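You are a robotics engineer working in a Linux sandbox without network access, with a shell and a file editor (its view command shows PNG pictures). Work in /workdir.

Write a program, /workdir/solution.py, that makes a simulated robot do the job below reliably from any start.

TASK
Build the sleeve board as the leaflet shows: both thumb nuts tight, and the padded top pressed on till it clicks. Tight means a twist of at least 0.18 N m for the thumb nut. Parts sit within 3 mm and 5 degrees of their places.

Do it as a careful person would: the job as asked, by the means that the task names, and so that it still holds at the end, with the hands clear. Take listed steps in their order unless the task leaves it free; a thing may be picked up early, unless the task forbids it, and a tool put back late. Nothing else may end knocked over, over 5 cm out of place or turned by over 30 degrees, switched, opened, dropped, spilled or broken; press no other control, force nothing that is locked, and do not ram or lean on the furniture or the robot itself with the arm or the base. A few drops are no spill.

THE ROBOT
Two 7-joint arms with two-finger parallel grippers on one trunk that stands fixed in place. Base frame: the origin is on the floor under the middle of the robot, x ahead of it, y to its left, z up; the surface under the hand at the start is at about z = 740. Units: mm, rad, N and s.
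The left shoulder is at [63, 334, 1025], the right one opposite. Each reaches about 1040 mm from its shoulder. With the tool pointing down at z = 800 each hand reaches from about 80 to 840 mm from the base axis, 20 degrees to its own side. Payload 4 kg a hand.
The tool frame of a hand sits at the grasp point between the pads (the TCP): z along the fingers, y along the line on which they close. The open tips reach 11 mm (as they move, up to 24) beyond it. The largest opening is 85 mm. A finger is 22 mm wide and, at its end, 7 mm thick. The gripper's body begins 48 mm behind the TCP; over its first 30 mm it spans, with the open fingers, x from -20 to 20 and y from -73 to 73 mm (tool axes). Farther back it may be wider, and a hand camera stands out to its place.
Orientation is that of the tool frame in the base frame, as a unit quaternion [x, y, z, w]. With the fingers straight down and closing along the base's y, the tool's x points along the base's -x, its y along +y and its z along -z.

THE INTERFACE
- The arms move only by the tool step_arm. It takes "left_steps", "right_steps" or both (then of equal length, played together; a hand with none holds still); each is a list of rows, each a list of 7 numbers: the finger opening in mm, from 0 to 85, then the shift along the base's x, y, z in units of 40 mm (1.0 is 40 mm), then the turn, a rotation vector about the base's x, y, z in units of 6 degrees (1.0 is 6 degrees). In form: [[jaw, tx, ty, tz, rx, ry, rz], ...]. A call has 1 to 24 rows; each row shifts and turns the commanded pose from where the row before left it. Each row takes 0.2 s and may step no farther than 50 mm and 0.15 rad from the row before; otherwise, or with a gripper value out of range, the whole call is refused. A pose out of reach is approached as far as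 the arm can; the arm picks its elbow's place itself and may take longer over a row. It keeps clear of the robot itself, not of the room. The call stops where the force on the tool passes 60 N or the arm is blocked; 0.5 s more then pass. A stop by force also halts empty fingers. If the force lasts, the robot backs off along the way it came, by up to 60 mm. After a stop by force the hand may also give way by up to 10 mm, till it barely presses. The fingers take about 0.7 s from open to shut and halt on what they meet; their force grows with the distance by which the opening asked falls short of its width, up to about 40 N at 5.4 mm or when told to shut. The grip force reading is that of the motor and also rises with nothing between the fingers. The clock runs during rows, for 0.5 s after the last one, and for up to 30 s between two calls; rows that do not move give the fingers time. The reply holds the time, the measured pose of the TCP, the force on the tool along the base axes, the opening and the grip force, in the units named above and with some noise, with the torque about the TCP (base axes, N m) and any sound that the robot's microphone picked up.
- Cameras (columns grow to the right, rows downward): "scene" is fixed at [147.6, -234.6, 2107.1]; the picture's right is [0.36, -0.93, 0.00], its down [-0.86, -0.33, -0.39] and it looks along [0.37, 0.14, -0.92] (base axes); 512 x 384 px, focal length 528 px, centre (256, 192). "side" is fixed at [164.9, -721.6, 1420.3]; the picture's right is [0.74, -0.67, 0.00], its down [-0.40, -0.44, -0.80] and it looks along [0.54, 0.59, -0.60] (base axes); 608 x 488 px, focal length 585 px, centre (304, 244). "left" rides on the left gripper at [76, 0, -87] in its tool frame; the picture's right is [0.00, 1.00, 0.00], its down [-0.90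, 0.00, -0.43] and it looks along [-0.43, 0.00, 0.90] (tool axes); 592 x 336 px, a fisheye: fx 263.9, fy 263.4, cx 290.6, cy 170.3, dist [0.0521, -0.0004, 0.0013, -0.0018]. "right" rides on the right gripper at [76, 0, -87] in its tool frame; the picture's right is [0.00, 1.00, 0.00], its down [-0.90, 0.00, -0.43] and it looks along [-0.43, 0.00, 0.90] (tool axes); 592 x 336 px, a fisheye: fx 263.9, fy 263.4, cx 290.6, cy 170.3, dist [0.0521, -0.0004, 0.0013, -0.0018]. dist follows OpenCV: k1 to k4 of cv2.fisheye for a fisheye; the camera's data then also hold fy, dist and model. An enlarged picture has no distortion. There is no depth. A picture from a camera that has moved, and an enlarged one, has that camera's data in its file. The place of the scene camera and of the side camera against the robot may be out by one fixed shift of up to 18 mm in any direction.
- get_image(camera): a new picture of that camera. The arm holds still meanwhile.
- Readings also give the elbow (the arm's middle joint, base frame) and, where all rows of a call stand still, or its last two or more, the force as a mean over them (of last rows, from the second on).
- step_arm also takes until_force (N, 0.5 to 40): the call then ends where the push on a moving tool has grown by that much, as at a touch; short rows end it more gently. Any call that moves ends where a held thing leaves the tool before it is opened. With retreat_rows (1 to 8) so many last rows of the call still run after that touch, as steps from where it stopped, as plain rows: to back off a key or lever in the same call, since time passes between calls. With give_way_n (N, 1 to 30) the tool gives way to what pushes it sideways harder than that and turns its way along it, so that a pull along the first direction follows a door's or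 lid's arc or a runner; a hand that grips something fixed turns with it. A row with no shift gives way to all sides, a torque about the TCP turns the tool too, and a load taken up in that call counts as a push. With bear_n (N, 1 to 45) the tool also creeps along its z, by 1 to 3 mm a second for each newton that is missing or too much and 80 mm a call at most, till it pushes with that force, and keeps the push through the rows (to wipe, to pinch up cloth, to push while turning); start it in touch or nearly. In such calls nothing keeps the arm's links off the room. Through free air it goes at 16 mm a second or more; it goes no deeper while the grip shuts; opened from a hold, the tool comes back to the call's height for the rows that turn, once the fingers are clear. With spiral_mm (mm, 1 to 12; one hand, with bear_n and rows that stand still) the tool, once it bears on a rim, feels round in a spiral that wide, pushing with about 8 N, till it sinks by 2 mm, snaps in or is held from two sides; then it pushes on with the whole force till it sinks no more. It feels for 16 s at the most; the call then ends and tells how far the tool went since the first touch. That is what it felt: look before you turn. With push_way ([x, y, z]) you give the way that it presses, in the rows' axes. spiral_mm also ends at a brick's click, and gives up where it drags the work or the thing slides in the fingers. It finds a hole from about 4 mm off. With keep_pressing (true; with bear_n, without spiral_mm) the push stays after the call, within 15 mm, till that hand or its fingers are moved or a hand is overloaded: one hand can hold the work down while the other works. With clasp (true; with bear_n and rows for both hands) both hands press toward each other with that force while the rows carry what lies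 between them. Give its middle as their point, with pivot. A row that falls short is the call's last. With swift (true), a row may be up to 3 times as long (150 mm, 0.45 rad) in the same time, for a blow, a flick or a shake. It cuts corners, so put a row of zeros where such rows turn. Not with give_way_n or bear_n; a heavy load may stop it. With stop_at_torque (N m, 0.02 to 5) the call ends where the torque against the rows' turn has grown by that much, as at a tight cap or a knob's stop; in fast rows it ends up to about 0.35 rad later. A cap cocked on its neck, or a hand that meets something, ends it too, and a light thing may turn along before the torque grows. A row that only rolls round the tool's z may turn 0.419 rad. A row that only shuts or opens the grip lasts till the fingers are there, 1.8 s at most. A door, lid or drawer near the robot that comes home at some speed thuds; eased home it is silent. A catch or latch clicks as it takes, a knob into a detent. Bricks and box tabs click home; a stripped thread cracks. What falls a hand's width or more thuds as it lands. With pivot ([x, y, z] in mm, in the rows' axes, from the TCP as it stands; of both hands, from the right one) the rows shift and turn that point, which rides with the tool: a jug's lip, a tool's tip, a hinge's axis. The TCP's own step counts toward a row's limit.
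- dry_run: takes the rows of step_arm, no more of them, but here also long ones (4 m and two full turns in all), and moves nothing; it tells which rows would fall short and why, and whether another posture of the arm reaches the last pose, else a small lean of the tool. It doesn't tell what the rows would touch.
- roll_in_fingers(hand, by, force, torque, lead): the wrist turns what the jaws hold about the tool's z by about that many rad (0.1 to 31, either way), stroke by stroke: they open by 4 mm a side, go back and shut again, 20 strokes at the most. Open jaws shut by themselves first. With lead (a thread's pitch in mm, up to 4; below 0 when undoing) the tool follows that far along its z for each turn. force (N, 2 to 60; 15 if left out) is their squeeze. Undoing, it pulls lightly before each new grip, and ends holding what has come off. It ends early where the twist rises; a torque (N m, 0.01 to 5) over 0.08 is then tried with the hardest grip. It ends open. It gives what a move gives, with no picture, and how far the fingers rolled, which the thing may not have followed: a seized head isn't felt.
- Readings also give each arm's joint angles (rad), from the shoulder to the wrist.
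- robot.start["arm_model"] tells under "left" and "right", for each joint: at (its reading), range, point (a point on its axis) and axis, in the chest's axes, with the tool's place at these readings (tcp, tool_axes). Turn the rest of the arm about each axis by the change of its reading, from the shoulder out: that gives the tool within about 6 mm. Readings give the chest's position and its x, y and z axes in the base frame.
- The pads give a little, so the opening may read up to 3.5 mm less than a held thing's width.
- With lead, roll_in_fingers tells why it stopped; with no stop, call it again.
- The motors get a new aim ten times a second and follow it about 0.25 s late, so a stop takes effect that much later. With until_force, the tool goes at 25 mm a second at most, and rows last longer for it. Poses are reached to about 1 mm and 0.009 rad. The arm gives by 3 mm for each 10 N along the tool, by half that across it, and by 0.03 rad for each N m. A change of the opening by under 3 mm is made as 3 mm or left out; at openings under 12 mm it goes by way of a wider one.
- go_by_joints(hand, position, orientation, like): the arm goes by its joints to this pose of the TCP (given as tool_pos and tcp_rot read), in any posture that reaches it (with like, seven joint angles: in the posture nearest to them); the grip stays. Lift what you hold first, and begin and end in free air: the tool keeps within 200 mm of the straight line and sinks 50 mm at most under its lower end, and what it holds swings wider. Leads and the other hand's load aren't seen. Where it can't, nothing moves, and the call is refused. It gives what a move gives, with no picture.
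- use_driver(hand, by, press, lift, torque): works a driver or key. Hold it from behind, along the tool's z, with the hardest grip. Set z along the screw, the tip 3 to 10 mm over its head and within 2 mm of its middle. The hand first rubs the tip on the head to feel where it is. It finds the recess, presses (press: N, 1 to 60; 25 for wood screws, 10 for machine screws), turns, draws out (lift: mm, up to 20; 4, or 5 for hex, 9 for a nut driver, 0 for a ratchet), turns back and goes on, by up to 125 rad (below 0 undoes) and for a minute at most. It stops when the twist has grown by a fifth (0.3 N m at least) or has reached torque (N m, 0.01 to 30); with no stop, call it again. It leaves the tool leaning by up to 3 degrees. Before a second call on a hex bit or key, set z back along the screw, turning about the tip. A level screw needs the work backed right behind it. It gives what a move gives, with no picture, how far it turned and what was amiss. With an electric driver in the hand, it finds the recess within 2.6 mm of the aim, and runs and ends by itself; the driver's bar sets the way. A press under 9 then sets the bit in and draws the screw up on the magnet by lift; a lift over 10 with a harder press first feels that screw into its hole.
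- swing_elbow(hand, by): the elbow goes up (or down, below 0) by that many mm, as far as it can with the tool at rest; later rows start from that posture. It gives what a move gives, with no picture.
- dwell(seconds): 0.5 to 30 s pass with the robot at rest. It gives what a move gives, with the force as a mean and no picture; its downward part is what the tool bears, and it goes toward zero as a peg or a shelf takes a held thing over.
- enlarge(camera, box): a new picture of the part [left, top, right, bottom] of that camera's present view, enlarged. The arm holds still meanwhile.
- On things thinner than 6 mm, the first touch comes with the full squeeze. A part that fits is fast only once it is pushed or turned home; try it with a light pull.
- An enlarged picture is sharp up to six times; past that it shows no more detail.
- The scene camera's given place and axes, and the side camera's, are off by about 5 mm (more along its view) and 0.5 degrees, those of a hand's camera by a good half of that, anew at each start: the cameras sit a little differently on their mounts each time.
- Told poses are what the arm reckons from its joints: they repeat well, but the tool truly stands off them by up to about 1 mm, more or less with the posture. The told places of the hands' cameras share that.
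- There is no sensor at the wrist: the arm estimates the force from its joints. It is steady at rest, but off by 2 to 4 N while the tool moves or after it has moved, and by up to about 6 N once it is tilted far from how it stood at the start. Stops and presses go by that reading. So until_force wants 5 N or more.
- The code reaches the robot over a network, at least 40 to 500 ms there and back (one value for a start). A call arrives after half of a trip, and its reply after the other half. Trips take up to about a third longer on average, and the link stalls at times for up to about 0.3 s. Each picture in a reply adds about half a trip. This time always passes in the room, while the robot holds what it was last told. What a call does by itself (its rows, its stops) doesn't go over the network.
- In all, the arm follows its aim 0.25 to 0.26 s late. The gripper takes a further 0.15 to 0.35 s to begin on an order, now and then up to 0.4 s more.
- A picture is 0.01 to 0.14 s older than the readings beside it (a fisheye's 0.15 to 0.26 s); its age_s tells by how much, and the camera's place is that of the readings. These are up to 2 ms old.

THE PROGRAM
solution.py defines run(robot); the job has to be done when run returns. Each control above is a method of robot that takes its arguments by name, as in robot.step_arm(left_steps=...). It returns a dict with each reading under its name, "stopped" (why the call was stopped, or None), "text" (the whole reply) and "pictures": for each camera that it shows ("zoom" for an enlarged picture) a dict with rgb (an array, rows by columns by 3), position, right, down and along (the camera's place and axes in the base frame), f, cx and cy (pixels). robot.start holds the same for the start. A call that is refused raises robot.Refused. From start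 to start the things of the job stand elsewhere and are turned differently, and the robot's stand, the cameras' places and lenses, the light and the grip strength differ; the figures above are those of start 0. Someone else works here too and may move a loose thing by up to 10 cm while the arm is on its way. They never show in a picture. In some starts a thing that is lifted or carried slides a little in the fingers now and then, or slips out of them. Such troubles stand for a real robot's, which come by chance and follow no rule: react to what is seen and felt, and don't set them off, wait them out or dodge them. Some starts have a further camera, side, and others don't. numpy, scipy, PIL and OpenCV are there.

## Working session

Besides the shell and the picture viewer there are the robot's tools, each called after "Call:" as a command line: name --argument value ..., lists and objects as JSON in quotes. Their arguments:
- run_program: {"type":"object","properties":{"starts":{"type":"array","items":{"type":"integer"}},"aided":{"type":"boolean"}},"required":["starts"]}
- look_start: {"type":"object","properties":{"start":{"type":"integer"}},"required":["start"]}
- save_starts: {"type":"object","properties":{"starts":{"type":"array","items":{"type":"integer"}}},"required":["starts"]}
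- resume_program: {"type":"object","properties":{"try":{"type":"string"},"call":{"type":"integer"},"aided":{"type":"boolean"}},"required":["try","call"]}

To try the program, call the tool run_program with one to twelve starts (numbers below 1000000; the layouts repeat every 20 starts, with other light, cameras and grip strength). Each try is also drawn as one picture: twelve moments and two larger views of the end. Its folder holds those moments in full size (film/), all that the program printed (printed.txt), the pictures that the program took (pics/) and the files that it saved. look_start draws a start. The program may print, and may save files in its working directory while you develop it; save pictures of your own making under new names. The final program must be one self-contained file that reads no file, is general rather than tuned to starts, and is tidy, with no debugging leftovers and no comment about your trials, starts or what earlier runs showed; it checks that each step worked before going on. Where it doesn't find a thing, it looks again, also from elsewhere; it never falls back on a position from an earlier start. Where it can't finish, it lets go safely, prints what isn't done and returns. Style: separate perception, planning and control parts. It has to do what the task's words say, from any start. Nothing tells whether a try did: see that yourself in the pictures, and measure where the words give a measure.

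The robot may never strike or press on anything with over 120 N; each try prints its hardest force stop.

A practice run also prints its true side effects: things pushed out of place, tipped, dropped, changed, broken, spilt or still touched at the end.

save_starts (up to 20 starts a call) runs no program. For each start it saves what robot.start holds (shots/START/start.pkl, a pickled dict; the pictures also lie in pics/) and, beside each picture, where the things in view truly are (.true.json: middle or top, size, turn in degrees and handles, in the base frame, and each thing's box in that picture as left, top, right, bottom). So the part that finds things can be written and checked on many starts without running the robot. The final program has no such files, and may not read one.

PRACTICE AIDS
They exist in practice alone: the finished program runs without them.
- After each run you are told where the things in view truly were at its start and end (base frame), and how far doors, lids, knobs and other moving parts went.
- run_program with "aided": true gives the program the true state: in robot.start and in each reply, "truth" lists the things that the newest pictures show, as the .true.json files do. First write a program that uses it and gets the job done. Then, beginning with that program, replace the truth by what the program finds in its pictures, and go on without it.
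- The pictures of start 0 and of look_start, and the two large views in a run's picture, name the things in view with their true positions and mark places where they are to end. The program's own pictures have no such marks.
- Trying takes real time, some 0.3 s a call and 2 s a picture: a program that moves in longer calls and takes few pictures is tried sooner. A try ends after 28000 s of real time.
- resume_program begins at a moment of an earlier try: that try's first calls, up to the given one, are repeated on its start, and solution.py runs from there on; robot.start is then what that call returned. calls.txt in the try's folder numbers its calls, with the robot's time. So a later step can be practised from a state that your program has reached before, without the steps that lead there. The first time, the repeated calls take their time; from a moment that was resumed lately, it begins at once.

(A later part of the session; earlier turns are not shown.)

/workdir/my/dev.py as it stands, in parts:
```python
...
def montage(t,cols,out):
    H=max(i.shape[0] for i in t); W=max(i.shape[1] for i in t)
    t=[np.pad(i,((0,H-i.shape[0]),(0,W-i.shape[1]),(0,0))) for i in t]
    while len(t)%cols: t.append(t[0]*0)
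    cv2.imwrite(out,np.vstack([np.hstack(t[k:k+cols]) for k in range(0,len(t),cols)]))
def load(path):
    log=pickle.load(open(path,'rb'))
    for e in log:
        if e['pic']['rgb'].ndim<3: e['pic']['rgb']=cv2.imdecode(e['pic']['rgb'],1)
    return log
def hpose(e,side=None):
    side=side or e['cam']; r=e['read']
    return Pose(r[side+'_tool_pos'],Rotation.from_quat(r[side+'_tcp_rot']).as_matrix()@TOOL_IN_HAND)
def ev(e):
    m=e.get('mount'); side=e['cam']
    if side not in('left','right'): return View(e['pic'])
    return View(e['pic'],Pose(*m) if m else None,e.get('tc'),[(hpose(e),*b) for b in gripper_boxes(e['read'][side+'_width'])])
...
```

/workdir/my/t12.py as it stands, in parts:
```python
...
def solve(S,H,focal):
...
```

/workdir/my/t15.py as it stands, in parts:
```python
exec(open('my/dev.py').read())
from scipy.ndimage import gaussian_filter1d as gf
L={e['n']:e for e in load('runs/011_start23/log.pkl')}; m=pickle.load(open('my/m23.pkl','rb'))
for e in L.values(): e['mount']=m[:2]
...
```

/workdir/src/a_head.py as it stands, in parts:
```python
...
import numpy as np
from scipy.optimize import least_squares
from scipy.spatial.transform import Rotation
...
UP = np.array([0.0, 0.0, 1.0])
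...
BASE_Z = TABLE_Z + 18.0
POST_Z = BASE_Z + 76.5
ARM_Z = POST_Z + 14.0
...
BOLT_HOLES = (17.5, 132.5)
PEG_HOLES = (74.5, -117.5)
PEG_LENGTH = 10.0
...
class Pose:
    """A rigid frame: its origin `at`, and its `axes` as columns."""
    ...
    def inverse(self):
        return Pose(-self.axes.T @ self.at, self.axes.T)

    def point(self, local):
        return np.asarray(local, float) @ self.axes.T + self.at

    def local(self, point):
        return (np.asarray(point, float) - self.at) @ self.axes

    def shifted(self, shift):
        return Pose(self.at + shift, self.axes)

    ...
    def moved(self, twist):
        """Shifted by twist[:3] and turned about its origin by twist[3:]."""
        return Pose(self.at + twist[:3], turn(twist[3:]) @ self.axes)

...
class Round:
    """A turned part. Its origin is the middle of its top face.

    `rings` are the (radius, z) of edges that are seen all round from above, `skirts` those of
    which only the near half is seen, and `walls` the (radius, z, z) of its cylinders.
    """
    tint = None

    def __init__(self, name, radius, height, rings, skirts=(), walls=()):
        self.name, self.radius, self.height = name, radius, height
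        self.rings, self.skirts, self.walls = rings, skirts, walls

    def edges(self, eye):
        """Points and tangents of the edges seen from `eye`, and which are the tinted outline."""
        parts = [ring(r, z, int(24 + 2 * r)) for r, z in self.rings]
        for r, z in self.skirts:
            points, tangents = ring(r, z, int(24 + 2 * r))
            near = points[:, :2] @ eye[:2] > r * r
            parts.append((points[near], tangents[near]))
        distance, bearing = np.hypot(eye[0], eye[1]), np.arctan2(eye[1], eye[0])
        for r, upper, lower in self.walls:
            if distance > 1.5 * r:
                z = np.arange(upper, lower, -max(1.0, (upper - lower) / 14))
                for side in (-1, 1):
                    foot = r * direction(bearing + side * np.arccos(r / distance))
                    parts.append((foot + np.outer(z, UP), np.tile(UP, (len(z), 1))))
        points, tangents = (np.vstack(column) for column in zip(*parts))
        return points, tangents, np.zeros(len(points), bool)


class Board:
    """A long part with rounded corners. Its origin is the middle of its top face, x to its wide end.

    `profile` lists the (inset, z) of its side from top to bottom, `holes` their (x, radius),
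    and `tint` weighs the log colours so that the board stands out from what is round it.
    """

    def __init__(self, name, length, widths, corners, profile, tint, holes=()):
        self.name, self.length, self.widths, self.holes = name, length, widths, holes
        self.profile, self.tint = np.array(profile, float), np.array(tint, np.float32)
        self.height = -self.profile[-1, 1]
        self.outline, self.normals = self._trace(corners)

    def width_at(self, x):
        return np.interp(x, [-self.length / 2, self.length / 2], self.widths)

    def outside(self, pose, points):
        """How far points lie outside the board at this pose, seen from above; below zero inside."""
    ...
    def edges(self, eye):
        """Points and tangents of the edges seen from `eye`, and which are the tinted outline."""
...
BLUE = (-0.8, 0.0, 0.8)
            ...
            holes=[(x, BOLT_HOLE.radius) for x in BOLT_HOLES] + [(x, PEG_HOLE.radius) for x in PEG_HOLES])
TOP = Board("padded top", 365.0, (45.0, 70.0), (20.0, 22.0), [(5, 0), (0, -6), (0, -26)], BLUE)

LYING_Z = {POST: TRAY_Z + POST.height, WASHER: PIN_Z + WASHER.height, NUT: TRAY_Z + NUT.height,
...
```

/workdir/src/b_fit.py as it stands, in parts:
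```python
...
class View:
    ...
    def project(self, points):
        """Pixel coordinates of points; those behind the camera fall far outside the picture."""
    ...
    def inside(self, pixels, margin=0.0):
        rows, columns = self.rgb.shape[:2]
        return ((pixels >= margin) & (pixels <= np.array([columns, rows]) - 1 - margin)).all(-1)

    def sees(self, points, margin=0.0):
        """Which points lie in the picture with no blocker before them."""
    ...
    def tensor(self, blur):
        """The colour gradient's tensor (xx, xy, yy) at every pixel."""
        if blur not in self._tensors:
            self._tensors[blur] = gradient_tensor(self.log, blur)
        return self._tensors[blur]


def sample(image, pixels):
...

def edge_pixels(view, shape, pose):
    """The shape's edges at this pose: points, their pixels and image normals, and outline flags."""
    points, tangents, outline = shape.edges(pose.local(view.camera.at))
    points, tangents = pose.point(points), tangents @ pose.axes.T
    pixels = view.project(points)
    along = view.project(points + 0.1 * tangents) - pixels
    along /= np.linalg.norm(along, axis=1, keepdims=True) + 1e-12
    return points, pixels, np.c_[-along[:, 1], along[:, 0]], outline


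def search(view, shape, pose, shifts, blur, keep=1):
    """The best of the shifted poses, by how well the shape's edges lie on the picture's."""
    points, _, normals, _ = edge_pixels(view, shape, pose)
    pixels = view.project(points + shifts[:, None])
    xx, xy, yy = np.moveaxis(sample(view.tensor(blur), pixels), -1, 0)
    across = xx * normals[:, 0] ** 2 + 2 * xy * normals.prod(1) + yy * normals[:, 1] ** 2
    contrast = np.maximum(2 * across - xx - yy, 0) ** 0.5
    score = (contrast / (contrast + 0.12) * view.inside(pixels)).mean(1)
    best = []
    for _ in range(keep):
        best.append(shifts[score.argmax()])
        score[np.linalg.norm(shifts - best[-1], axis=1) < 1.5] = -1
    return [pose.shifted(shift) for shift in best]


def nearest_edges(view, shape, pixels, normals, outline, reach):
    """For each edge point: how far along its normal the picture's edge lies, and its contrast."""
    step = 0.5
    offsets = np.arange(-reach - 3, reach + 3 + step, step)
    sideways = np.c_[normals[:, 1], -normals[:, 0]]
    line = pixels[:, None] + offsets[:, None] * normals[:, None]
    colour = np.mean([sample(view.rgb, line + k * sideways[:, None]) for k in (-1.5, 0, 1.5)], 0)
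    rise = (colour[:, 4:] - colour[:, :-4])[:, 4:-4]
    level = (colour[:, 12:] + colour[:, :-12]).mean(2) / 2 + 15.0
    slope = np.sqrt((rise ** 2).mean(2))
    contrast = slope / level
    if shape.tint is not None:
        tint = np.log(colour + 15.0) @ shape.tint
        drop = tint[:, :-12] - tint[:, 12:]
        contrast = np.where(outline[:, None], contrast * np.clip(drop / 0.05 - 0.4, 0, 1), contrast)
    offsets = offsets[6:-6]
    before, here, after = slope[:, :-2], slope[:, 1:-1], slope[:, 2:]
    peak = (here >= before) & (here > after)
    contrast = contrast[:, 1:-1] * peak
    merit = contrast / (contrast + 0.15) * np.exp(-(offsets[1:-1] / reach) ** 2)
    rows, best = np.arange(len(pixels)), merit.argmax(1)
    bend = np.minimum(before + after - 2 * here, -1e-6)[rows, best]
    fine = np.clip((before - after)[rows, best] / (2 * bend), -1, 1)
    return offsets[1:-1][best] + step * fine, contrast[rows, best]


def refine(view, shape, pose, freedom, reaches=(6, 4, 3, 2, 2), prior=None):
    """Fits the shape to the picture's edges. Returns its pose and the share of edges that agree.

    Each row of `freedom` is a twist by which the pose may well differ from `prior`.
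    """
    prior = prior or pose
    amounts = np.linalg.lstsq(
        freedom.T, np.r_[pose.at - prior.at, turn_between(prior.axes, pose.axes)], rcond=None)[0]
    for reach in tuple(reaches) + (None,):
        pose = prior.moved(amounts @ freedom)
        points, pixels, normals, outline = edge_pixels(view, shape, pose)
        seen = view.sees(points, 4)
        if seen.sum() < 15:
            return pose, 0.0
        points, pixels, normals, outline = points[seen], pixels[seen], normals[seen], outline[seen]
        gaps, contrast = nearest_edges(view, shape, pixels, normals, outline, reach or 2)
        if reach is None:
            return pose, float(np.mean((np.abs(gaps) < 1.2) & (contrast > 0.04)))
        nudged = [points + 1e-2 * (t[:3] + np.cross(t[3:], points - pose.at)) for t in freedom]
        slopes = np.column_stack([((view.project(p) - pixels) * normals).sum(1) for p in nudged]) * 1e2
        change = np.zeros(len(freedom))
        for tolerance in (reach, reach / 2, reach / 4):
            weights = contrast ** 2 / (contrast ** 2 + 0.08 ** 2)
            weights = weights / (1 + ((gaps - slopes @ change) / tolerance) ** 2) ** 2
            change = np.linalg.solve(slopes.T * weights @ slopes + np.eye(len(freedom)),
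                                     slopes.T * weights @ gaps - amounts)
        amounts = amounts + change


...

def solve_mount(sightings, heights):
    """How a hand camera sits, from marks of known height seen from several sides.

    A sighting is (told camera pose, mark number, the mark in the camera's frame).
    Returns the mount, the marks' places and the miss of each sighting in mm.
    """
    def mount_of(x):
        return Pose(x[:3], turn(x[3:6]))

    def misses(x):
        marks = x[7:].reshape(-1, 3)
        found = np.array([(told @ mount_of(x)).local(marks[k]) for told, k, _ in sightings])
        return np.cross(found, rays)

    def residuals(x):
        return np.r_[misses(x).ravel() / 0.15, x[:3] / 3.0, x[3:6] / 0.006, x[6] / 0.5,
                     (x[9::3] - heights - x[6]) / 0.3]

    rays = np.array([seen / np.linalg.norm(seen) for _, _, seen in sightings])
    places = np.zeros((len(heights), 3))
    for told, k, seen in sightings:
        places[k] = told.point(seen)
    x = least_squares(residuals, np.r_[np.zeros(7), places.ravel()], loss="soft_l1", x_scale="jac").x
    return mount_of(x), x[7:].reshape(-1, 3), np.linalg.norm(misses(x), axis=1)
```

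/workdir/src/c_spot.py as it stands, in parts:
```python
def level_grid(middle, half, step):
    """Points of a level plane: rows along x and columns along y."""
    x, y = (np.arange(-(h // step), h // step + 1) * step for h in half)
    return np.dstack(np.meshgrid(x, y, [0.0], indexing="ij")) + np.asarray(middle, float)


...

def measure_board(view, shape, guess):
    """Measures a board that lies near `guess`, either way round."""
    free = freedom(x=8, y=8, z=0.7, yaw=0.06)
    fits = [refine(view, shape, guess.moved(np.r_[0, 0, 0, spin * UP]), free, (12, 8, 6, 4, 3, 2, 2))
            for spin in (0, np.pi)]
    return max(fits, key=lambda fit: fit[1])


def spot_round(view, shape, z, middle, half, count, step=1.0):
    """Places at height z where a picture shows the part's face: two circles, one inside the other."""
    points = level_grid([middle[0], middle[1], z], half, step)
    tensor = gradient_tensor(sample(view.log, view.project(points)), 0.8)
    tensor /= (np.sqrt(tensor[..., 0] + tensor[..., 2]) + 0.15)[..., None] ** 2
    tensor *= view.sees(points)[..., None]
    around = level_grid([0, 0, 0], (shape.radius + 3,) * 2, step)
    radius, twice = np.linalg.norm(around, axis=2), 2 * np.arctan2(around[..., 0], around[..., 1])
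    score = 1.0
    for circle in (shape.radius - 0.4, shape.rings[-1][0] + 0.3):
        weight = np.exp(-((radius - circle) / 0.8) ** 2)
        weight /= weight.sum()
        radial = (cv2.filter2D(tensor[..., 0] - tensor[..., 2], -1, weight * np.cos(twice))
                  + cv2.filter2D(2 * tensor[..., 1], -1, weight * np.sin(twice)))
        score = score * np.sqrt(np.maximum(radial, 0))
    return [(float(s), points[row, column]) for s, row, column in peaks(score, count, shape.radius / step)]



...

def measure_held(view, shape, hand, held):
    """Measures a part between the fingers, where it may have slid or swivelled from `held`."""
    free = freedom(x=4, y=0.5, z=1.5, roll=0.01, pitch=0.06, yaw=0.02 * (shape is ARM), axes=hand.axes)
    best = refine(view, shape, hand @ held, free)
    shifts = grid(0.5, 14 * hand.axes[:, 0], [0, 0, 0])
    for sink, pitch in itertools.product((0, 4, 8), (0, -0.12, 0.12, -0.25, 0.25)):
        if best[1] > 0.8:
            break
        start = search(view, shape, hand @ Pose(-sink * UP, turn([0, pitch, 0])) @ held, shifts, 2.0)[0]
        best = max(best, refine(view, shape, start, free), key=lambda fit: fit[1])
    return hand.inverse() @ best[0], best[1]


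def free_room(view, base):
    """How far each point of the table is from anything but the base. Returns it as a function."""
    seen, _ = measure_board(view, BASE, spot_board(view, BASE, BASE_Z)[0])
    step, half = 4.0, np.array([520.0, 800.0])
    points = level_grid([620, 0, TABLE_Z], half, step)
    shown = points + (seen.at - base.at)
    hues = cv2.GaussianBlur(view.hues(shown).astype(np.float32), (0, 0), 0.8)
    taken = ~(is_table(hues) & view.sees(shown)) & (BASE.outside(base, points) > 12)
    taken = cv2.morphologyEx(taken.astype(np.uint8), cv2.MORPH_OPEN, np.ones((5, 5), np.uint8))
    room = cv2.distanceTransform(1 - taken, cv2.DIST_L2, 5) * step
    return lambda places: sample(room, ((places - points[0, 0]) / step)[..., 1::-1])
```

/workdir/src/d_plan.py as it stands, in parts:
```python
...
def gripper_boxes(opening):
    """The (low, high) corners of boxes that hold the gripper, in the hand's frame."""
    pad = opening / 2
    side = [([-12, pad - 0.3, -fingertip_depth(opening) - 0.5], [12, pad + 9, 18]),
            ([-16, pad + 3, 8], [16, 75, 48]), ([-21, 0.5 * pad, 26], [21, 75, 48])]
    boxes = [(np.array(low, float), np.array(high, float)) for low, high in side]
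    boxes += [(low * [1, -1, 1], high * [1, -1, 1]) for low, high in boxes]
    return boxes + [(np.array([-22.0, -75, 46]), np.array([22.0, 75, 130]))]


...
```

View /workdir/my/a.png

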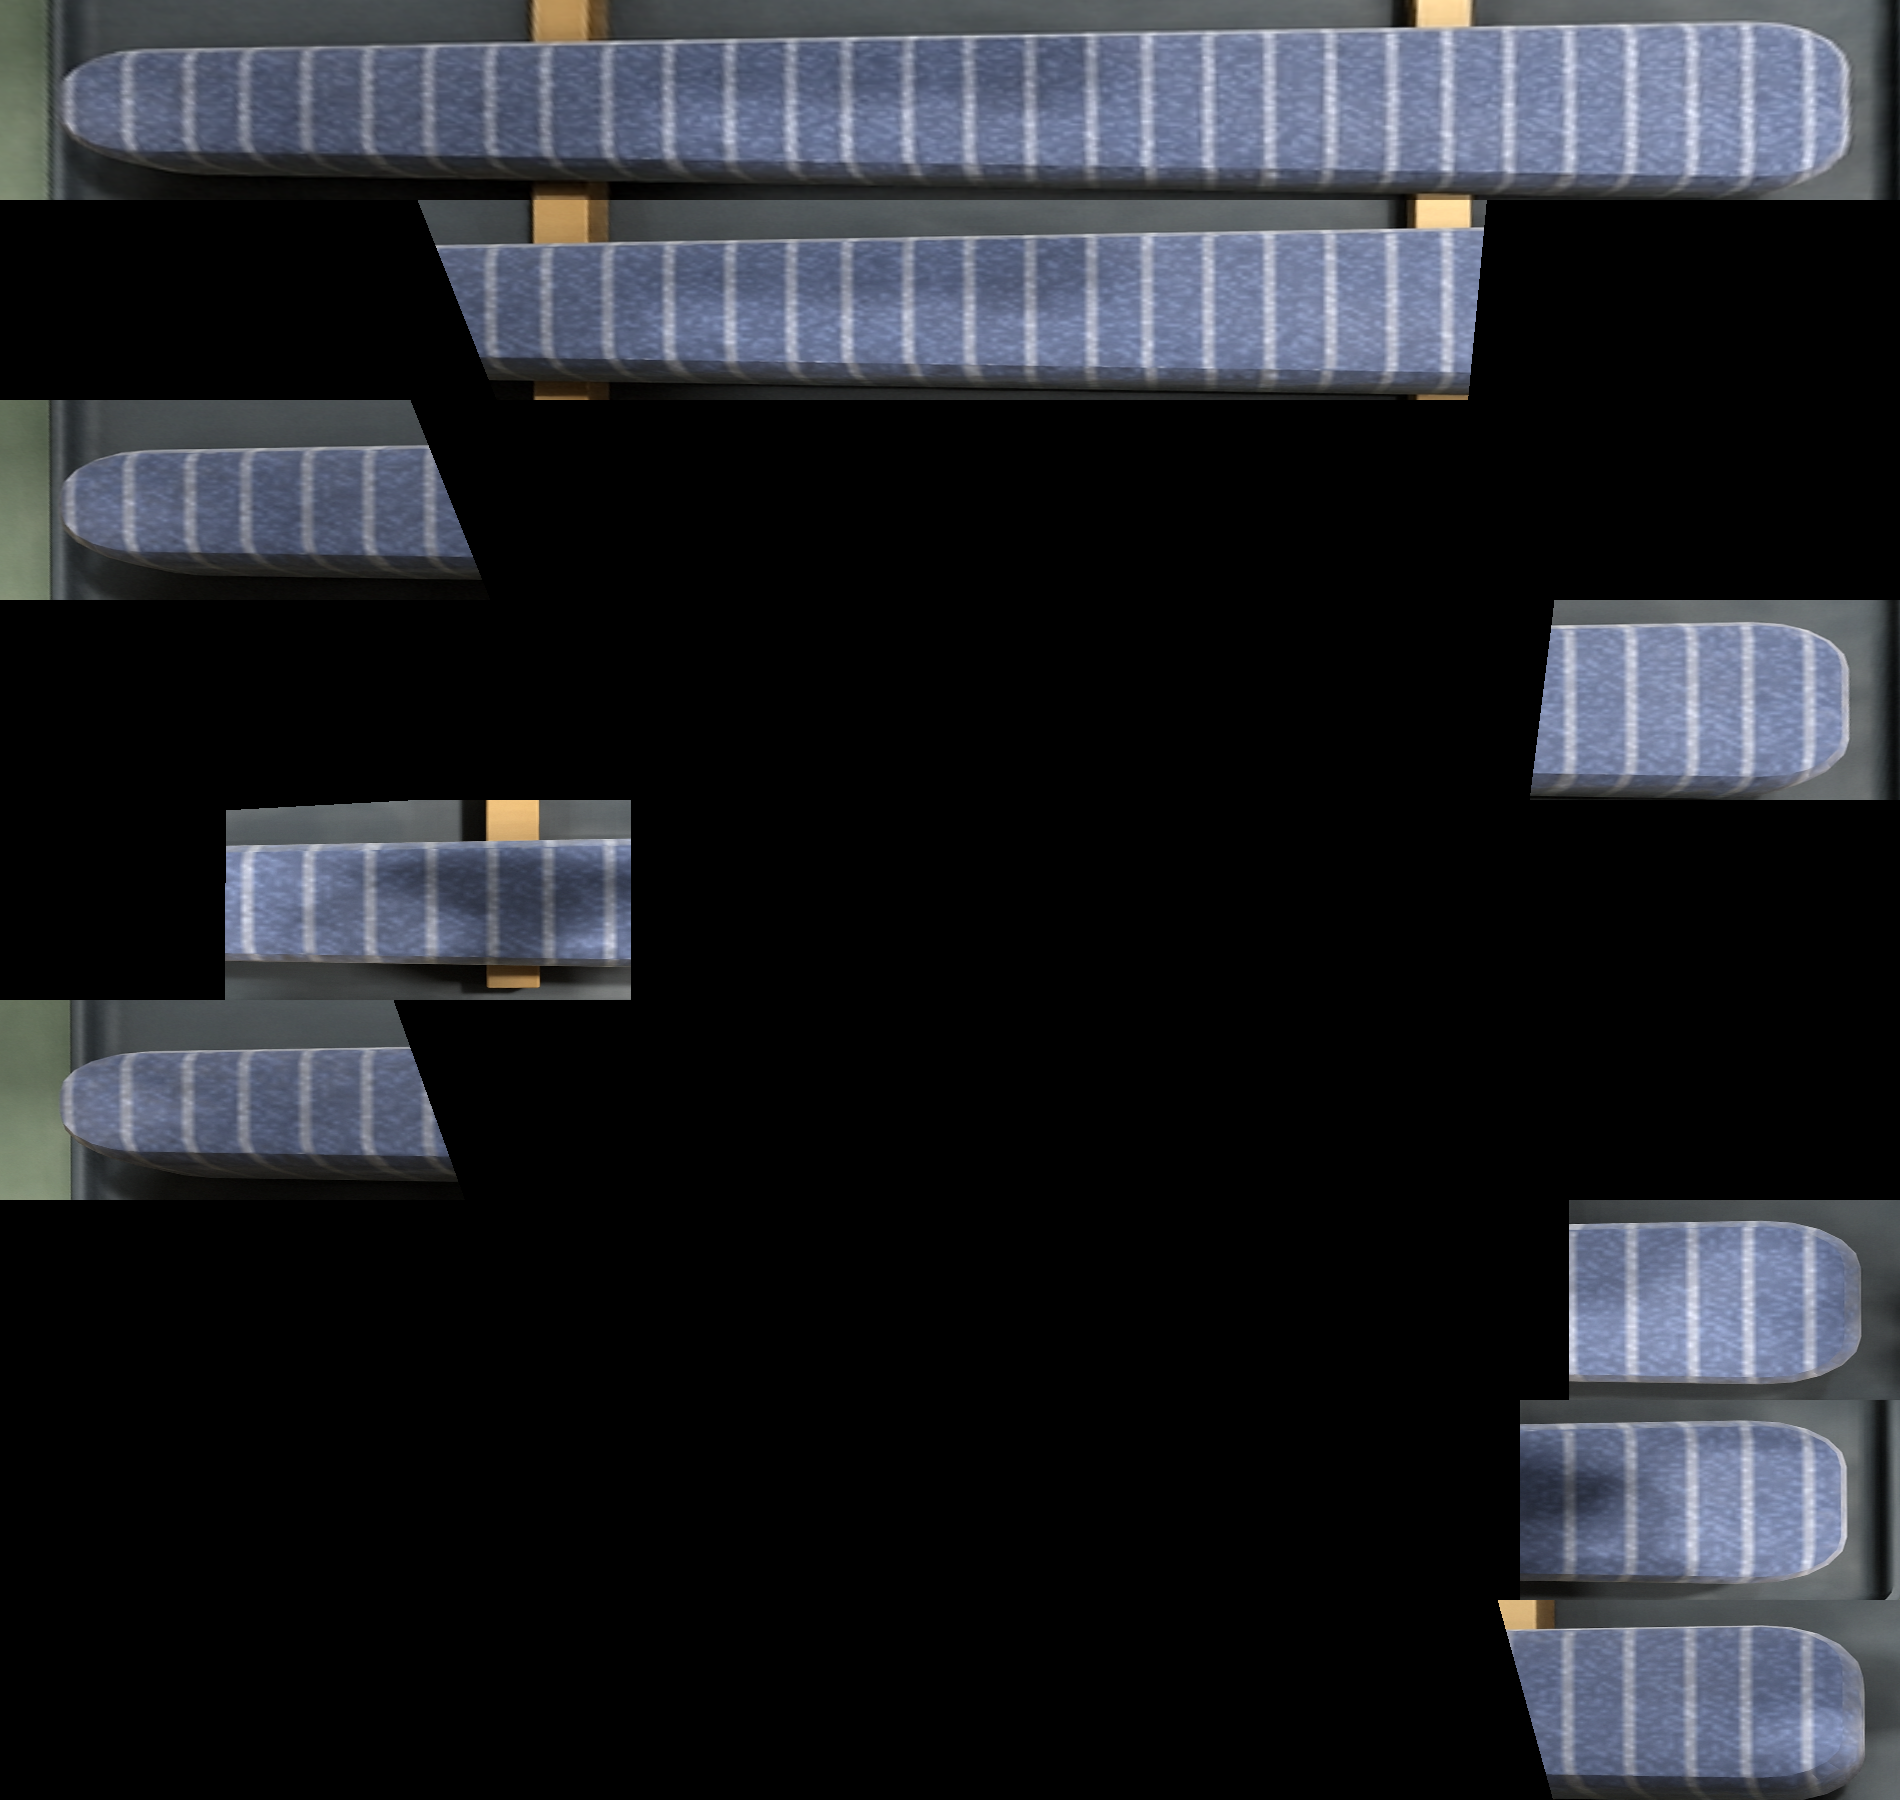

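```bash
cd /workdir && cp -r src src_009 && python3 - <<'E'
import re
p='src/a_head.py'; s=open(p).read()
s=s.replace("from scipy.optimize","from scipy.ndimage import gaussian_filter1d\nfrom scipy.optimize")
s=s.replace("BASE_Z + 76.5","BASE_Z + 77.0").replace("PEG_HOLES = (74.5, -117.5)","PEG_HOLES = (75.0, -117.5)")
s=s.replace('''    tint = None

    def __init__(self, name, radius''','''    tint, stripes = None, ()

    def __init__(self, name, radius''')
s=s.replace('''    `profile` lists the (inset, z) of its side from top to bottom, `holes` their (x, radius),
    and `tint` weighs the log colours so that the board stands out from what is round it.
    """

    def __init__(self, name, length, widths, corners, profile, tint, holes=()):
        self.name, self.length, self.widths, self.holes = name, length, widths, holes
''','''    `profile` lists the (inset, z) of its side from top to bottom, `holes` their (x, radius) and
    `stripes` the x of light lines across its face. `tint` weighs the log colours so that the
    board stands out from what is round it.
    """

    def __init__(self, name, length, widths, corners, profile, tint, holes=(), stripes=()):
        self.name, self.length, self.widths, self.holes = name, length, widths, holes
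        self.stripes = np.array([(x, y, 0.0) for x in stripes for y in (-13.5, -4.5, 4.5, 13.5)])
''')
s=s.replace('''TOP = Board("padded top", 365.0, (45.0, 70.0), (20.0, 22.0), [(5, 0), (0, -6), (0, -26)], BLUE)
''','''TOP = Board("padded top", 365.0, (45.0, 70.0), (20.0, 22.0), [(3.8, 0), (0.7, -4), (0, -8), (0, -26)], BLUE,
            stripes=[60.0 * (k // 5) + 12.22 * (k % 5) - 140.7 for k in range(-1, 26)])
''')
open(p,'w').write(s)

p='src/b_fit.py'; s=open(p).read()
a=s.index("def search("); b=s.index("def nearest_edges(")
s=s[:a]+s[b:]
a=s.index("def refine("); b=s.index("def solve_mount(")
s=s[:a]+'''def nearest_stripes(view, shape, pose):
    """The stripes' points in sight, where the picture has each of them, and its contrast."""
    step = 0.25
    patch = level_grid([0, 0, 0], (7.5, 4.5), step)[:, ::2] @ pose.axes.T
    points = pose.point(shape.stripes)
    points = points[view.sees(points[:, None, None] + patch[15:-1:15, ::9]).all((1, 2))]
    if not len(points):
        return points, points, np.zeros(0)
    red = sample(view.log, view.project(points[:, None, None] + patch))[..., 0].mean(2)
    ridge = -25 * gaussian_filter1d(red - red.mean(1, keepdims=True), 5, order=2)[:, 11:-11]
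    rows, best = np.arange(len(points)), ridge[:, 1:-1].argmax(1) + 1
    before, here, after = (ridge[rows, best + k] for k in (-1, 0, 1))
    shifts = step * (best - ridge.shape[1] // 2 + summit(before, here, after))
    return points, points + np.outer(shifts, pose.axes[:, 0]), np.maximum(here, 0)


def compare(view, shape, pose, reach):
    """The shape's lines in sight: points, image normals, the picture's offsets and contrasts."""
    points, pixels, normals, outline = edge_pixels(view, shape, pose)
    gaps, contrast = nearest_edges(view, shape, pixels, normals, outline, reach)
    lines = [column[view.sees(points, 4)] for column in (points, normals, gaps, contrast)]
    if len(shape.stripes):
        points, found, contrast = nearest_stripes(view, shape, pose)
        normals = image_normals(view, points, pose.axes[:, 1])
        gaps = ((view.project(found) - view.project(points)) * normals).sum(1)
        lines = [np.concatenate(pair) for pair in zip(lines, (points, normals, gaps, contrast))]
    return lines


def freedom(x=0.0, y=0.0, z=0.0, roll=0.0, pitch=0.0, yaw=0.0, axes=np.eye(3)):
    """Twists along and about these axes, each as large as the doubt about it."""
    twists = np.kron(np.eye(2), axes.T) * np.array([x, y, z, roll, pitch, yaw])[:, None]
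    return twists[twists.any(1)]


def displaced(points, centre, twists):
    """The points after each of these small twists about the centre."""
    return points + twists[:, None, :3] + np.cross(twists[:, None, 3:], points - centre)


def search(view, shape, pose, free, keep):
    """The poses within the twists `free` at which the shape's edges lie best on the picture's."""
    points, _, normals, _ = edge_pixels(view, shape, pose)
    if len(shape.stripes):
        borders = pose.point(shape.stripes + np.outer((-1) ** np.arange(len(shape.stripes)), [1.2, 0, 0]))
        points, normals = np.r_[points, borders], np.r_[normals, image_normals(view, borders, pose.axes[:, 1])]
    points, normals = (column[view.sees(points)] for column in (points, normals))
    if not len(points):
        return [pose]
    spans = np.abs(((view.project(displaced(points, pose.at, free)) - view.project(points)) * normals).sum(2))
    for blur in (1.5, 2.0, 3.0, 4.0, 6.0):
        counts = (np.percentile(spans, 90, axis=1) / (1.2 * blur) + 0.5).astype(int)
        if np.prod(2 * counts + 1.0) * len(points) < 3e6:
            break
    cells = np.indices(2 * counts + 1).reshape(len(counts), -1).T - counts
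    twists = cells / np.maximum(counts, 1) @ free
    pixels = view.project(displaced(points, pose.at, twists))
    xx, xy, yy = np.moveaxis(sample(view.tensor(blur), pixels), -1, 0)
    across = xx * normals[:, 0] ** 2 + 2 * xy * normals.prod(1) + yy * normals[:, 1] ** 2
    contrast = np.maximum(2 * across - xx - yy, 0) ** 0.5
    score = (contrast / (contrast + 0.12) * view.inside(pixels)).mean(1)
    poses = []
    for _ in range(keep):
        best = score.argmax()
        poses += [pose.moved(twists[best])] * bool(score[best] >= 0)
        score[np.abs(cells - cells[best]).max(1) < 5] = -1
    return poses


def refine(view, shape, start, free, reaches=(8, 5, 3, 2, 2)):
    """Fits the shape to the picture's lines. Returns its pose and the share of lines that agree."""
    amounts = np.zeros(len(free))
    for reach in reaches + (None,):
        pose = start.moved(amounts @ free)
        points, normals, gaps, contrast = compare(view, shape, pose, reach or 2)
        if len(points) < 15:
            return pose, 0.0
        if reach is None:
            return pose, float(np.mean((np.abs(gaps) < 1.2) & (contrast > 0.04)))
        nudged = view.project(displaced(points, pose.at, 1e-2 * free))
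        slopes = 1e2 * ((nudged - view.project(points)) * normals).sum(2).T
        change = np.zeros(len(free))
        for tolerance in (reach, reach / 2, reach / 4):
            weights = contrast ** 2 / (contrast ** 2 + 0.08 ** 2)
            weights = weights / (1 + ((gaps - slopes @ change) / tolerance) ** 2) ** 2
            change = np.linalg.solve(slopes.T * weights @ slopes + np.eye(len(free)),
                                     slopes.T * weights @ gaps - amounts)
        amounts = amounts + change


def best_fit(fits):
    return max(fits, key=lambda fit: fit[-1])


def measure(view, shape, guess, free, keep=3):
    """The shape's pose within the twists `free` of the guess, and the fit's quality from 0 to 1."""
    return best_fit(refine(view, shape, start, free) for start in search(view, shape, guess, free, keep))


def measure_upright(view, shape, guess, doubt, z_doubt=1.0):
    """Measures an upright round part whose top lies within `doubt` of `guess`."""
    return measure(view, shape, Pose(guess), freedom(x=doubt, y=doubt, z=z_doubt))


'''+s[b:]
s=s.replace('''def edge_pixels(view, shape, pose):
    """The shape's edges at this pose: points, their pixels and image normals, and outline flags."""
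    points, tangents, outline = shape.edges(pose.local(view.camera.at))
    points, tangents = pose.point(points), tangents @ pose.axes.T
    pixels = view.project(points)
    along = view.project(points + 0.1 * tangents) - pixels
    along /= np.linalg.norm(along, axis=1, keepdims=True) + 1e-12
    return points, pixels, np.c_[-along[:, 1], along[:, 0]], outline
''','''def image_normals(view, points, tangents):
    along = view.project(points + 0.1 * tangents) - view.project(points)
    return along[:, ::-1] * [-1, 1] / (np.linalg.norm(along, axis=1, keepdims=True) + 1e-12)


def edge_pixels(view, shape, pose):
    """The shape's edges at this pose: points, their pixels and image normals, and outline flags."""
    points, tangents, outline = shape.edges(pose.local(view.camera.at))
    points = pose.point(points)
    return points, view.project(points), image_normals(view, points, tangents @ pose.axes.T), outline


def summit(before, here, after):
    """Where a peak lies between three samples, counted from the middle one."""
    return np.clip((before - after) / (2 * np.minimum(before + after - 2 * here, -1e-6)), -1, 1)
''')
s=s.replace('''    bend = np.minimum(before + after - 2 * here, -1e-6)[rows, best]
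    fine = np.clip((before - after)[rows, best] / (2 * bend), -1, 1)
    return offsets[1:-1][best] + step * fine, contrast[rows, best]''','''    return offsets[1:-1][best] + step * summit(before, here, after)[rows, best], contrast[rows, best]''')
open(p,'w').write(s)

p='src/c_spot.py'; s=open(p).read()
a=s.index("def measure_held("); b=s.index("def free_room(")
s=s[:a]+'''def measure_held(view, shape, hand, held):
    """Measures a part between the fingers, where it may have slid or swivelled from `held`."""
    long = isinstance(shape, Board)
    free = freedom(x=14, y=0.5, z=8, roll=0.01, pitch=0.08 if long else 0.3, yaw=0.01 * long, axes=hand.axes)
    fits = [refine(view, shape, hand @ held, free)]
    if long or fits[0][1] < 0.8:
        fits.append(measure(view, shape, hand @ held.shifted(-5 * UP), free, keep=6))
    if shape is TOP:
        found = best_fit(fits)[0]
        fits += [refine(view, shape, found.shifted(x * found.axes[:, 0]), free) for x in (-12, 12)]
    pose, quality = best_fit(fits)
    return hand.inverse() @ pose, quality


'''+s[b:]
a=s.index("def measure_board("); b=s.index("def spot_round(")
s=s[:a]+'''def measure_board(view, shape, guess, slide=12.0):
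    """Measures a board that lies near `guess`, either way round, and up to `slide` along from it."""
    free = freedom(x=slide, y=10, z=1, yaw=0.06, axes=guess.axes)
    return best_fit(measure(view, shape, guess.moved(np.r_[0, 0, 0, spin * UP]), free) for spin in (0, np.pi))


'''+s[b:]
open(p,'w').write(s)
E
cat > my/t16.py <<'E'
exec(open('my/dev.py').read())
fmt=lambda p:f'{np.round(p.at,2)} r{np.round(np.degrees(Rotation.from_matrix(p.axes).as_rotvec()),2)}'
for run in sorted(glob.glob('runs/009*')):
    for e in load(run+'/log.pkl'):
        if e['tag'].startswith('measure_held_board') and e['load']=='padded top':
            v=ev(e); h=hpose(e); t=time.time(); held,q=measure_held(v,TOP,h,Pose(*e['held'])); dt=time.time()-t
            free=freedom(x=14,y=.5,z=8,roll=.01,pitch=.08,yaw=.01,axes=h.axes); p=h@held
            alt=[round(refine(v,TOP,p.shifted(x*p.axes[:,0]),free)[1],2) for x in(-24,-12,12,24)]
            pts,nrm,g,c=compare(v,TOP,p,5); loc=p.local(pts); st=np.abs(loc[:,1])<15
            mm=g/np.abs(((v.project(pts+p.axes[:,1])-v.project(pts))*nrm).sum(1)+1e-9)
            print(run[-2:],e['n'],fmt(Pose(*e['held'])),'->',fmt(held),round(q,2),alt,'%.1fs'%dt,'stripe',st.sum(),round(np.std(g[st]),2),'sides',[(round(np.median(mm[s&(c>.04)]),2),(s&(c>.04)).sum(),s.sum()) for s in(loc[:,1]>15,loc[:,1]<-15)])
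E
python3 my/t16.py 2>&1 | sed 's/np.float64//g; s/np.int64//g'
```

```text
25 225 [-13.16   0.     2.33] r[ 0.25 -2.08  0.13] -> [-1.69  0.17  5.2 ] r[ 0.26 -1.83 -0.24] 0.6 [0.47, 0.59, 0.47, 0.65] 0.4s stripe 40 1.41 sides [((-0.01), (13), (25)), ((-0.0), (16), (24))]
25 270 [-13.16   0.     2.33] r[ 0.25 -2.08  0.13] -> [-1.65  0.34  5.33] r[ 0.29 -2.33 -0.21] 0.83 [0.6, 0.78, 0.71, 0.6] 0.4s stripe 40 1.37 sides [((-0.01), (22), (25)), ((-0.03), (22), (25))]
47 207 [-13.66   0.     2.27] r[ 0.35 -2.7   0.03] -> [-3.94 -0.09  6.34] r[ 0.49 -2.31  0.1 ] 0.66 [0.5, 0.64, 0.55, 0.51] 0.6s stripe 36 2.44 sides [((-0.02), (14), (24)), ((-0.03), (18), (25))]
47 215 [-13.66   0.     2.27] r[ 0.35 -2.7   0.03] -> [-3.92  0.13  6.32] r[ 0.52 -2.36  0.09] 0.86 [0.65, 0.78, 0.71, 0.64] 0.5s stripe 36 1.27 sides [((0.01), (22), (24)), ((-0.02), (23), (25))]
51 254 [-13.13   0.     4.09] r[-0.34  0.24  0.03] -> [-2.3  -0.02  6.8 ] r[-0.28  0.34 -0.09] 0.61 [0.52, 0.6, 0.51, 0.51] 0.4s stripe 40 1.37 sides [((-0.04), (13), (24)), ((-0.01), (19), (24))]
51 262 [-13.13   0.     4.09] r[-0.34  0.24  0.03] -> [-13.89   0.44   6.1 ] r[-0.22 -0.25 -0.14] 0.85 [0.57, 0.69, 0.85, 0.76] 0.7s stripe 40 2.15 sides [((-0.12), (23), (24)), ((-0.06), (24), (25))]
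54 225 [-13.45   0.     4.03] r[-0.01 -0.11 -0.21] -> [-4.51 -0.03  7.84] r[ 0.07 -0.   -0.32] 0.69 [0.47, 0.58, 0.51, 0.57] 0.5s stripe 36 1.32 sides [((0.0), (14), (23)), ((-0.02), (18), (24))]
```

```bash
cd /workdir && cat > my/t17.py <<'E'
exec(open('my/dev.py').read())
fmt=lambda p:f'{np.round(p.at,2)} r{np.round(np.degrees(Rotation.from_matrix(p.axes).as_rotvec()),2)}'
T=[]
for run,n in(('25',270),('47',215),('51',254),('51',262),('54',225)):
    e=[e for e in load(f'runs/009_start{run}/log.pkl') if e['n']==n][0]
    v=ev(e); h=hpose(e); free=freedom(x=14,y=.5,z=8,roll=.01,pitch=.08,yaw=.01,axes=h.axes)
    p,q=refine(v,TOP,h@Pose(*e['held']),free); print(run,n,fmt(h.inverse()@p),round(q,2),e['mount'][0])
    a,b,c=nearest_stripes(v,TOP,p); la=p.local(a); d=p.local(b)[:,0]-la[:,0]
    xs=np.unique(la[:,0].round(1)); print(xs); print(np.array([d[np.abs(la[:,0]-x)<1].mean() for x in xs]).round(2)); print(np.array([d[np.abs(la[:,0]-x)<1].std() for x in xs]).round(2))
    x=np.arange(-110,100,0.2); y=np.arange(-40,40,0.4); P=p.point(np.dstack(np.meshgrid(x,y,[0.])))
    im=np.clip(sample(v.rgb,v.project(P))*(0.9+0.7*v.sees(P)[...,None]),0,255).astype(np.uint8)[...,::-1].copy()
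    for s in TOP.stripes[::4,0]: cv2.line(im,(int((s+110)*5),90),(int((s+110)*5),110),(0,0,255),1)
    T.append(im)
montage(T,1,'my/a.png')
E
python3 my/t17.py
```

```text
25 270 [-13.49   0.19   4.26] r[ 0.26 -3.01 -0.4 ] 0.79 [-0.571 -1.474  2.246]
[-68.5 -56.3 -44.  -31.8 -20.7  -8.5   3.7  16.   28.2  39.3]
[-0.51 -0.3  -0.14 -0.    0.09  0.1   0.12  0.04  0.   -0.04]
[0.02 0.06 0.04 0.02 0.04 0.04 0.04 0.13 0.06 0.04]
47 215 [-15.82   0.28   5.23] r[ 0.58 -3.24  0.3 ] 0.8 [ 1.74   1.097 -9.184]
[-68.5 -56.3 -44.  -31.8 -20.7  -8.5   3.7  16.   28.2]
[-0.43 -0.23 -0.08  0.03  0.1   0.1   0.09  0.02 -0.03]
[0.04 0.07 0.02 0.04 0.05 0.01 0.14 0.07 0.09]
51 254 [-14.26   0.22   6.42] r[-0.17 -0.29  0.1 ] 0.6 [ 2.119 -0.365 -0.978]
[-68.5 -56.3 -44.  -31.8 -20.7  -8.5   3.7  16.   28.2  39.3]
[-0.34 -0.15 -0.04  0.06  0.09  0.06  0.14  0.05 -0.1  -0.13]
[0.07 0.1  0.03 0.06 0.06 0.02 0.07 0.07 0.08 0.09]
51 262 [-13.92   0.24   6.14] r[-0.26 -0.23 -0.34] 0.78 [ 2.119 -0.365 -0.978]
[-68.5 -56.3 -44.  -31.8 -20.7  -8.5   3.7  16.   28.2  39.3]
[-0.54 -0.33 -0.17 -0.03  0.08  0.08  0.14  0.07  1.14 -0.04]
[0.02 0.04 0.04 0.03 0.06 0.06 0.06 0.03 1.95 0.04]
54 225 [-14.03   0.35   3.89] r[ 0.06 -3.4   0.01] 0.47 [ 1.605  1.387 -4.383]
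[-68.5 -56.3 -44.  -31.8 -20.7  -8.5   3.7  16.   28.2]
[-3.55 -2.36 -1.43 -0.69 -0.21  0.06  0.24  0.08 -0.12]
[0.08 0.11 0.04 0.06 0.06 0.02 0.06 0.04 0.12]
```

View /workdir/my/a.png

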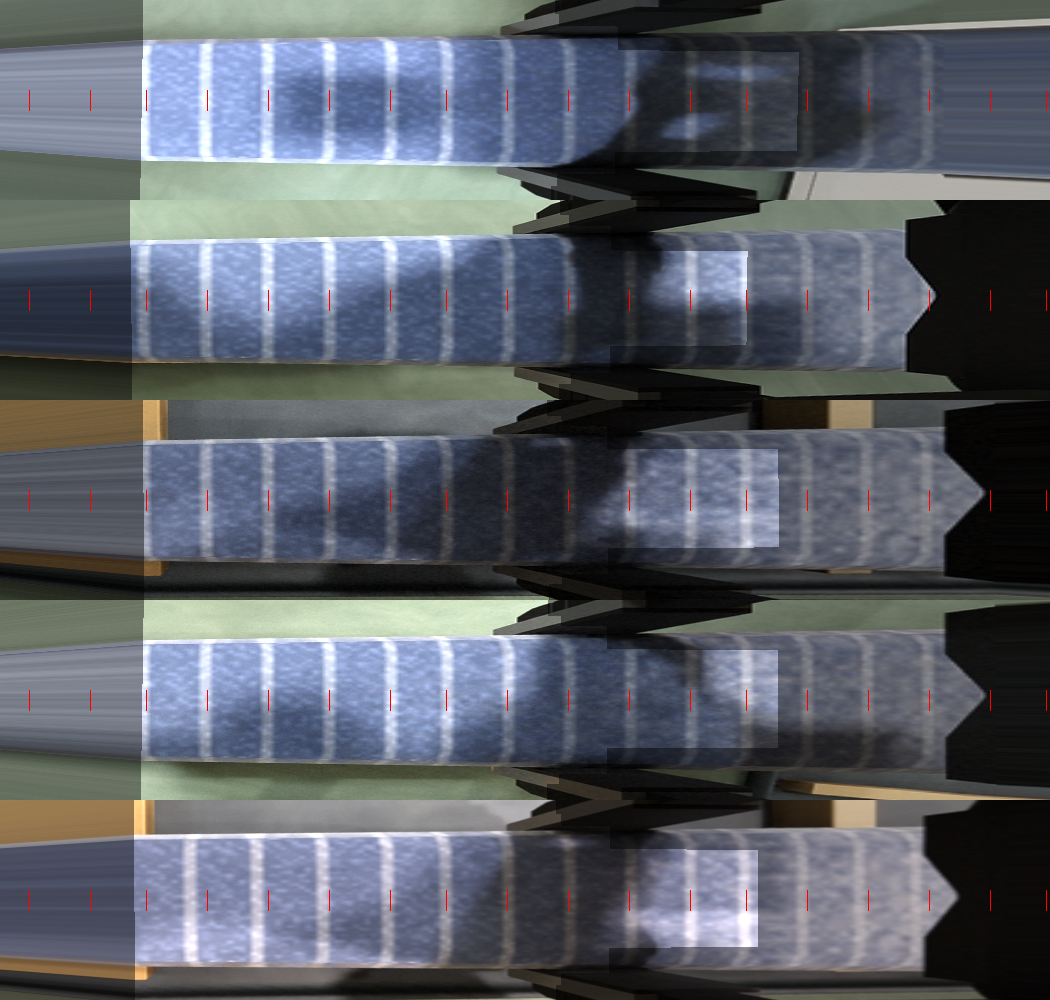

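```bash
cd /workdir && sed -i 's/np.array(\[-22.0, -75, 46\])/np.array([-22.0, -75, 52])/' src/d_plan.py && cat > my/t18.py <<'E'
exec(open('my/dev.py').read())
fmt=lambda p:f'{np.round(p.at,2)} r{np.round(np.degrees(Rotation.from_matrix(p.axes).as_rotvec()),2)}'
cmp0=compare
def only(view,shape,pose,reach):
    l=cmp0(view,shape,pose,reach); s=np.abs(pose.local(l[0])[:,2])<1e-6; s&=np.abs(pose.local(l[0])[:,1])<14
    return [c[s] for c in l]
def sil(v,p,xr):
    x=np.arange(*xr,0.5); o=np.arange(-5,4,0.025); eye=p.local(v.camera.at); out=[]
    for sg in(1,-1):
        P=np.stack([x[:,None]+0*o,sg*(TOP.width_at(x)[:,None]/2+o),0*x[:,None]+0*o],-1)
        im=sample(v.rgb,v.project(p.point(P))).mean(0); sl=(TOP.width_at(x.mean())/2-sg*eye[1])/eye[2]
        g=np.linalg.norm(np.gradient(cv2.GaussianBlur(im[None],(0,0),3)[0],axis=0),axis=1)/(im.mean()+15)
        out.append('s%.2f:'%sl+' '.join('%.2f(%.1f)'%(o[i],g[i]*40) for i in range(1,len(g)-1) if g[i]>g[i-1] and g[i]>=g[i+1] and g[i]*40>0.25))
    return ' | '.join(out)
for run,n in(('25',225),('25',270),('47',207),('47',215),('51',254),('51',262),('54',225)):
    e=[e for e in load(f'runs/009_start{run}/log.pkl') if e['n']==n][0]
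    v=ev(e); h=hpose(e); free=freedom(x=14,z=8,pitch=.08,axes=h.axes); compare=only
    st=h@Pose(*e['held'])
    p,q=best_fit(refine(v,TOP,st.shifted(dz*UP),free) for dz in(0,2,4)); print(run,n,fmt(Pose(*e['held'])),fmt(h.inverse()@p),round(q,2),np.std(only(v,TOP,p,2)[2]).round(2))
    for xr in((-75,-45),(-40,-10)): print('     ',sil(v,p,xr))
E
python3 my/t18.py
```

```text
25 225 [-13.16   0.     2.33] r[ 0.25 -2.08  0.13] [-13.91   0.     4.83] r[ 0.25 -1.87  0.13] 1.0 0.35
      s0.33:-3.42(1.3) -1.70(2.7) | s0.33:-4.70(1.5) -3.27(0.3) -2.87(3.8)
      s0.35:-3.82(0.3) -1.95(3.1) | s0.34:-4.52(1.1) -2.70(2.0)
25 270 [-13.16   0.     2.33] r[ 0.25 -2.08  0.13] [-13.88   0.     4.89] r[ 0.25 -2.38  0.13] 1.0 0.31
      s0.33:-3.37(0.7) -1.60(1.7) | s0.32:-4.82(0.5) -3.02(1.1)
      s0.35:-3.62(0.7) -1.85(1.2) | s0.34:-4.65(0.5) -2.95(0.4)
47 207 [-13.66   0.     2.27] r[ 0.35 -2.7   0.03] [-16.15   0.     5.86] r[ 0.35 -2.48  0.03] 0.97 1.89
      s0.27:-4.57(0.3) -4.22(1.5) -2.55(0.3) -2.20(2.5) | s0.31:-3.85(1.5) -3.27(0.3) -2.42(0.4) -2.05(3.9) -1.67(0.4)
      s0.28:-4.12(0.3) -2.55(1.1) -2.15(5.8) -1.72(0.7) 0.80(0.4) 3.53(0.3) | s0.32:-4.00(1.1) -2.17(1.7)
47 215 [-13.66   0.     2.27] r[ 0.35 -2.7   0.03] [-16.13   0.     5.84] r[ 0.35 -2.55  0.03] 1.0 0.21
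      s0.27:-4.02(0.6) -2.30(0.4) -1.90(2.9) | s0.31:-4.07(0.9) -2.30(1.7)
      s0.28:-3.90(0.4) | s0.33:-4.22(0.8) -2.40(1.2)
51 254 [-13.13   0.     4.09] r[-0.34  0.24  0.03] [-14.51   0.     6.88] r[-0.34  0.27  0.03] 1.0 0.26
      s0.32:-3.90(0.6) -2.47(0.3) -2.10(3.1) | s0.35:-4.22(1.7) -3.67(0.3) -2.85(0.4) -2.50(4.3)
      s0.33:-4.22(0.4) -2.67(0.4) -2.25(3.5) | s0.36:-4.17(1.0) -2.45(2.4)
51 262 [-13.13   0.     4.09] r[-0.34  0.24  0.03] [-14.36   0.     6.85] r[-0.34  0.32  0.03] 0.98 1.6
      s0.32:-3.47(0.5) -1.97(0.3) -1.60(3.5) | s0.35:-4.75(1.3) -3.02(1.5)
      s0.33:-3.67(0.3) -2.25(0.3) -1.77(2.4) 3.78(0.4) | s0.37:-4.67(0.9) -2.95(0.8)
54 225 [-13.45   0.     4.03] r[-0.01 -0.11 -0.21] [-16.73   0.     7.83] r[-0.01 -0.12 -0.21] 1.0 0.19
      s0.31:-3.90(0.7) -2.05(2.0) | s0.34:-4.22(1.4) -2.42(3.1)
      s0.32:-4.25(0.3) -4.00(0.3) -2.07(3.1) | s0.35:-4.22(0.8) -2.45(1.9)
```

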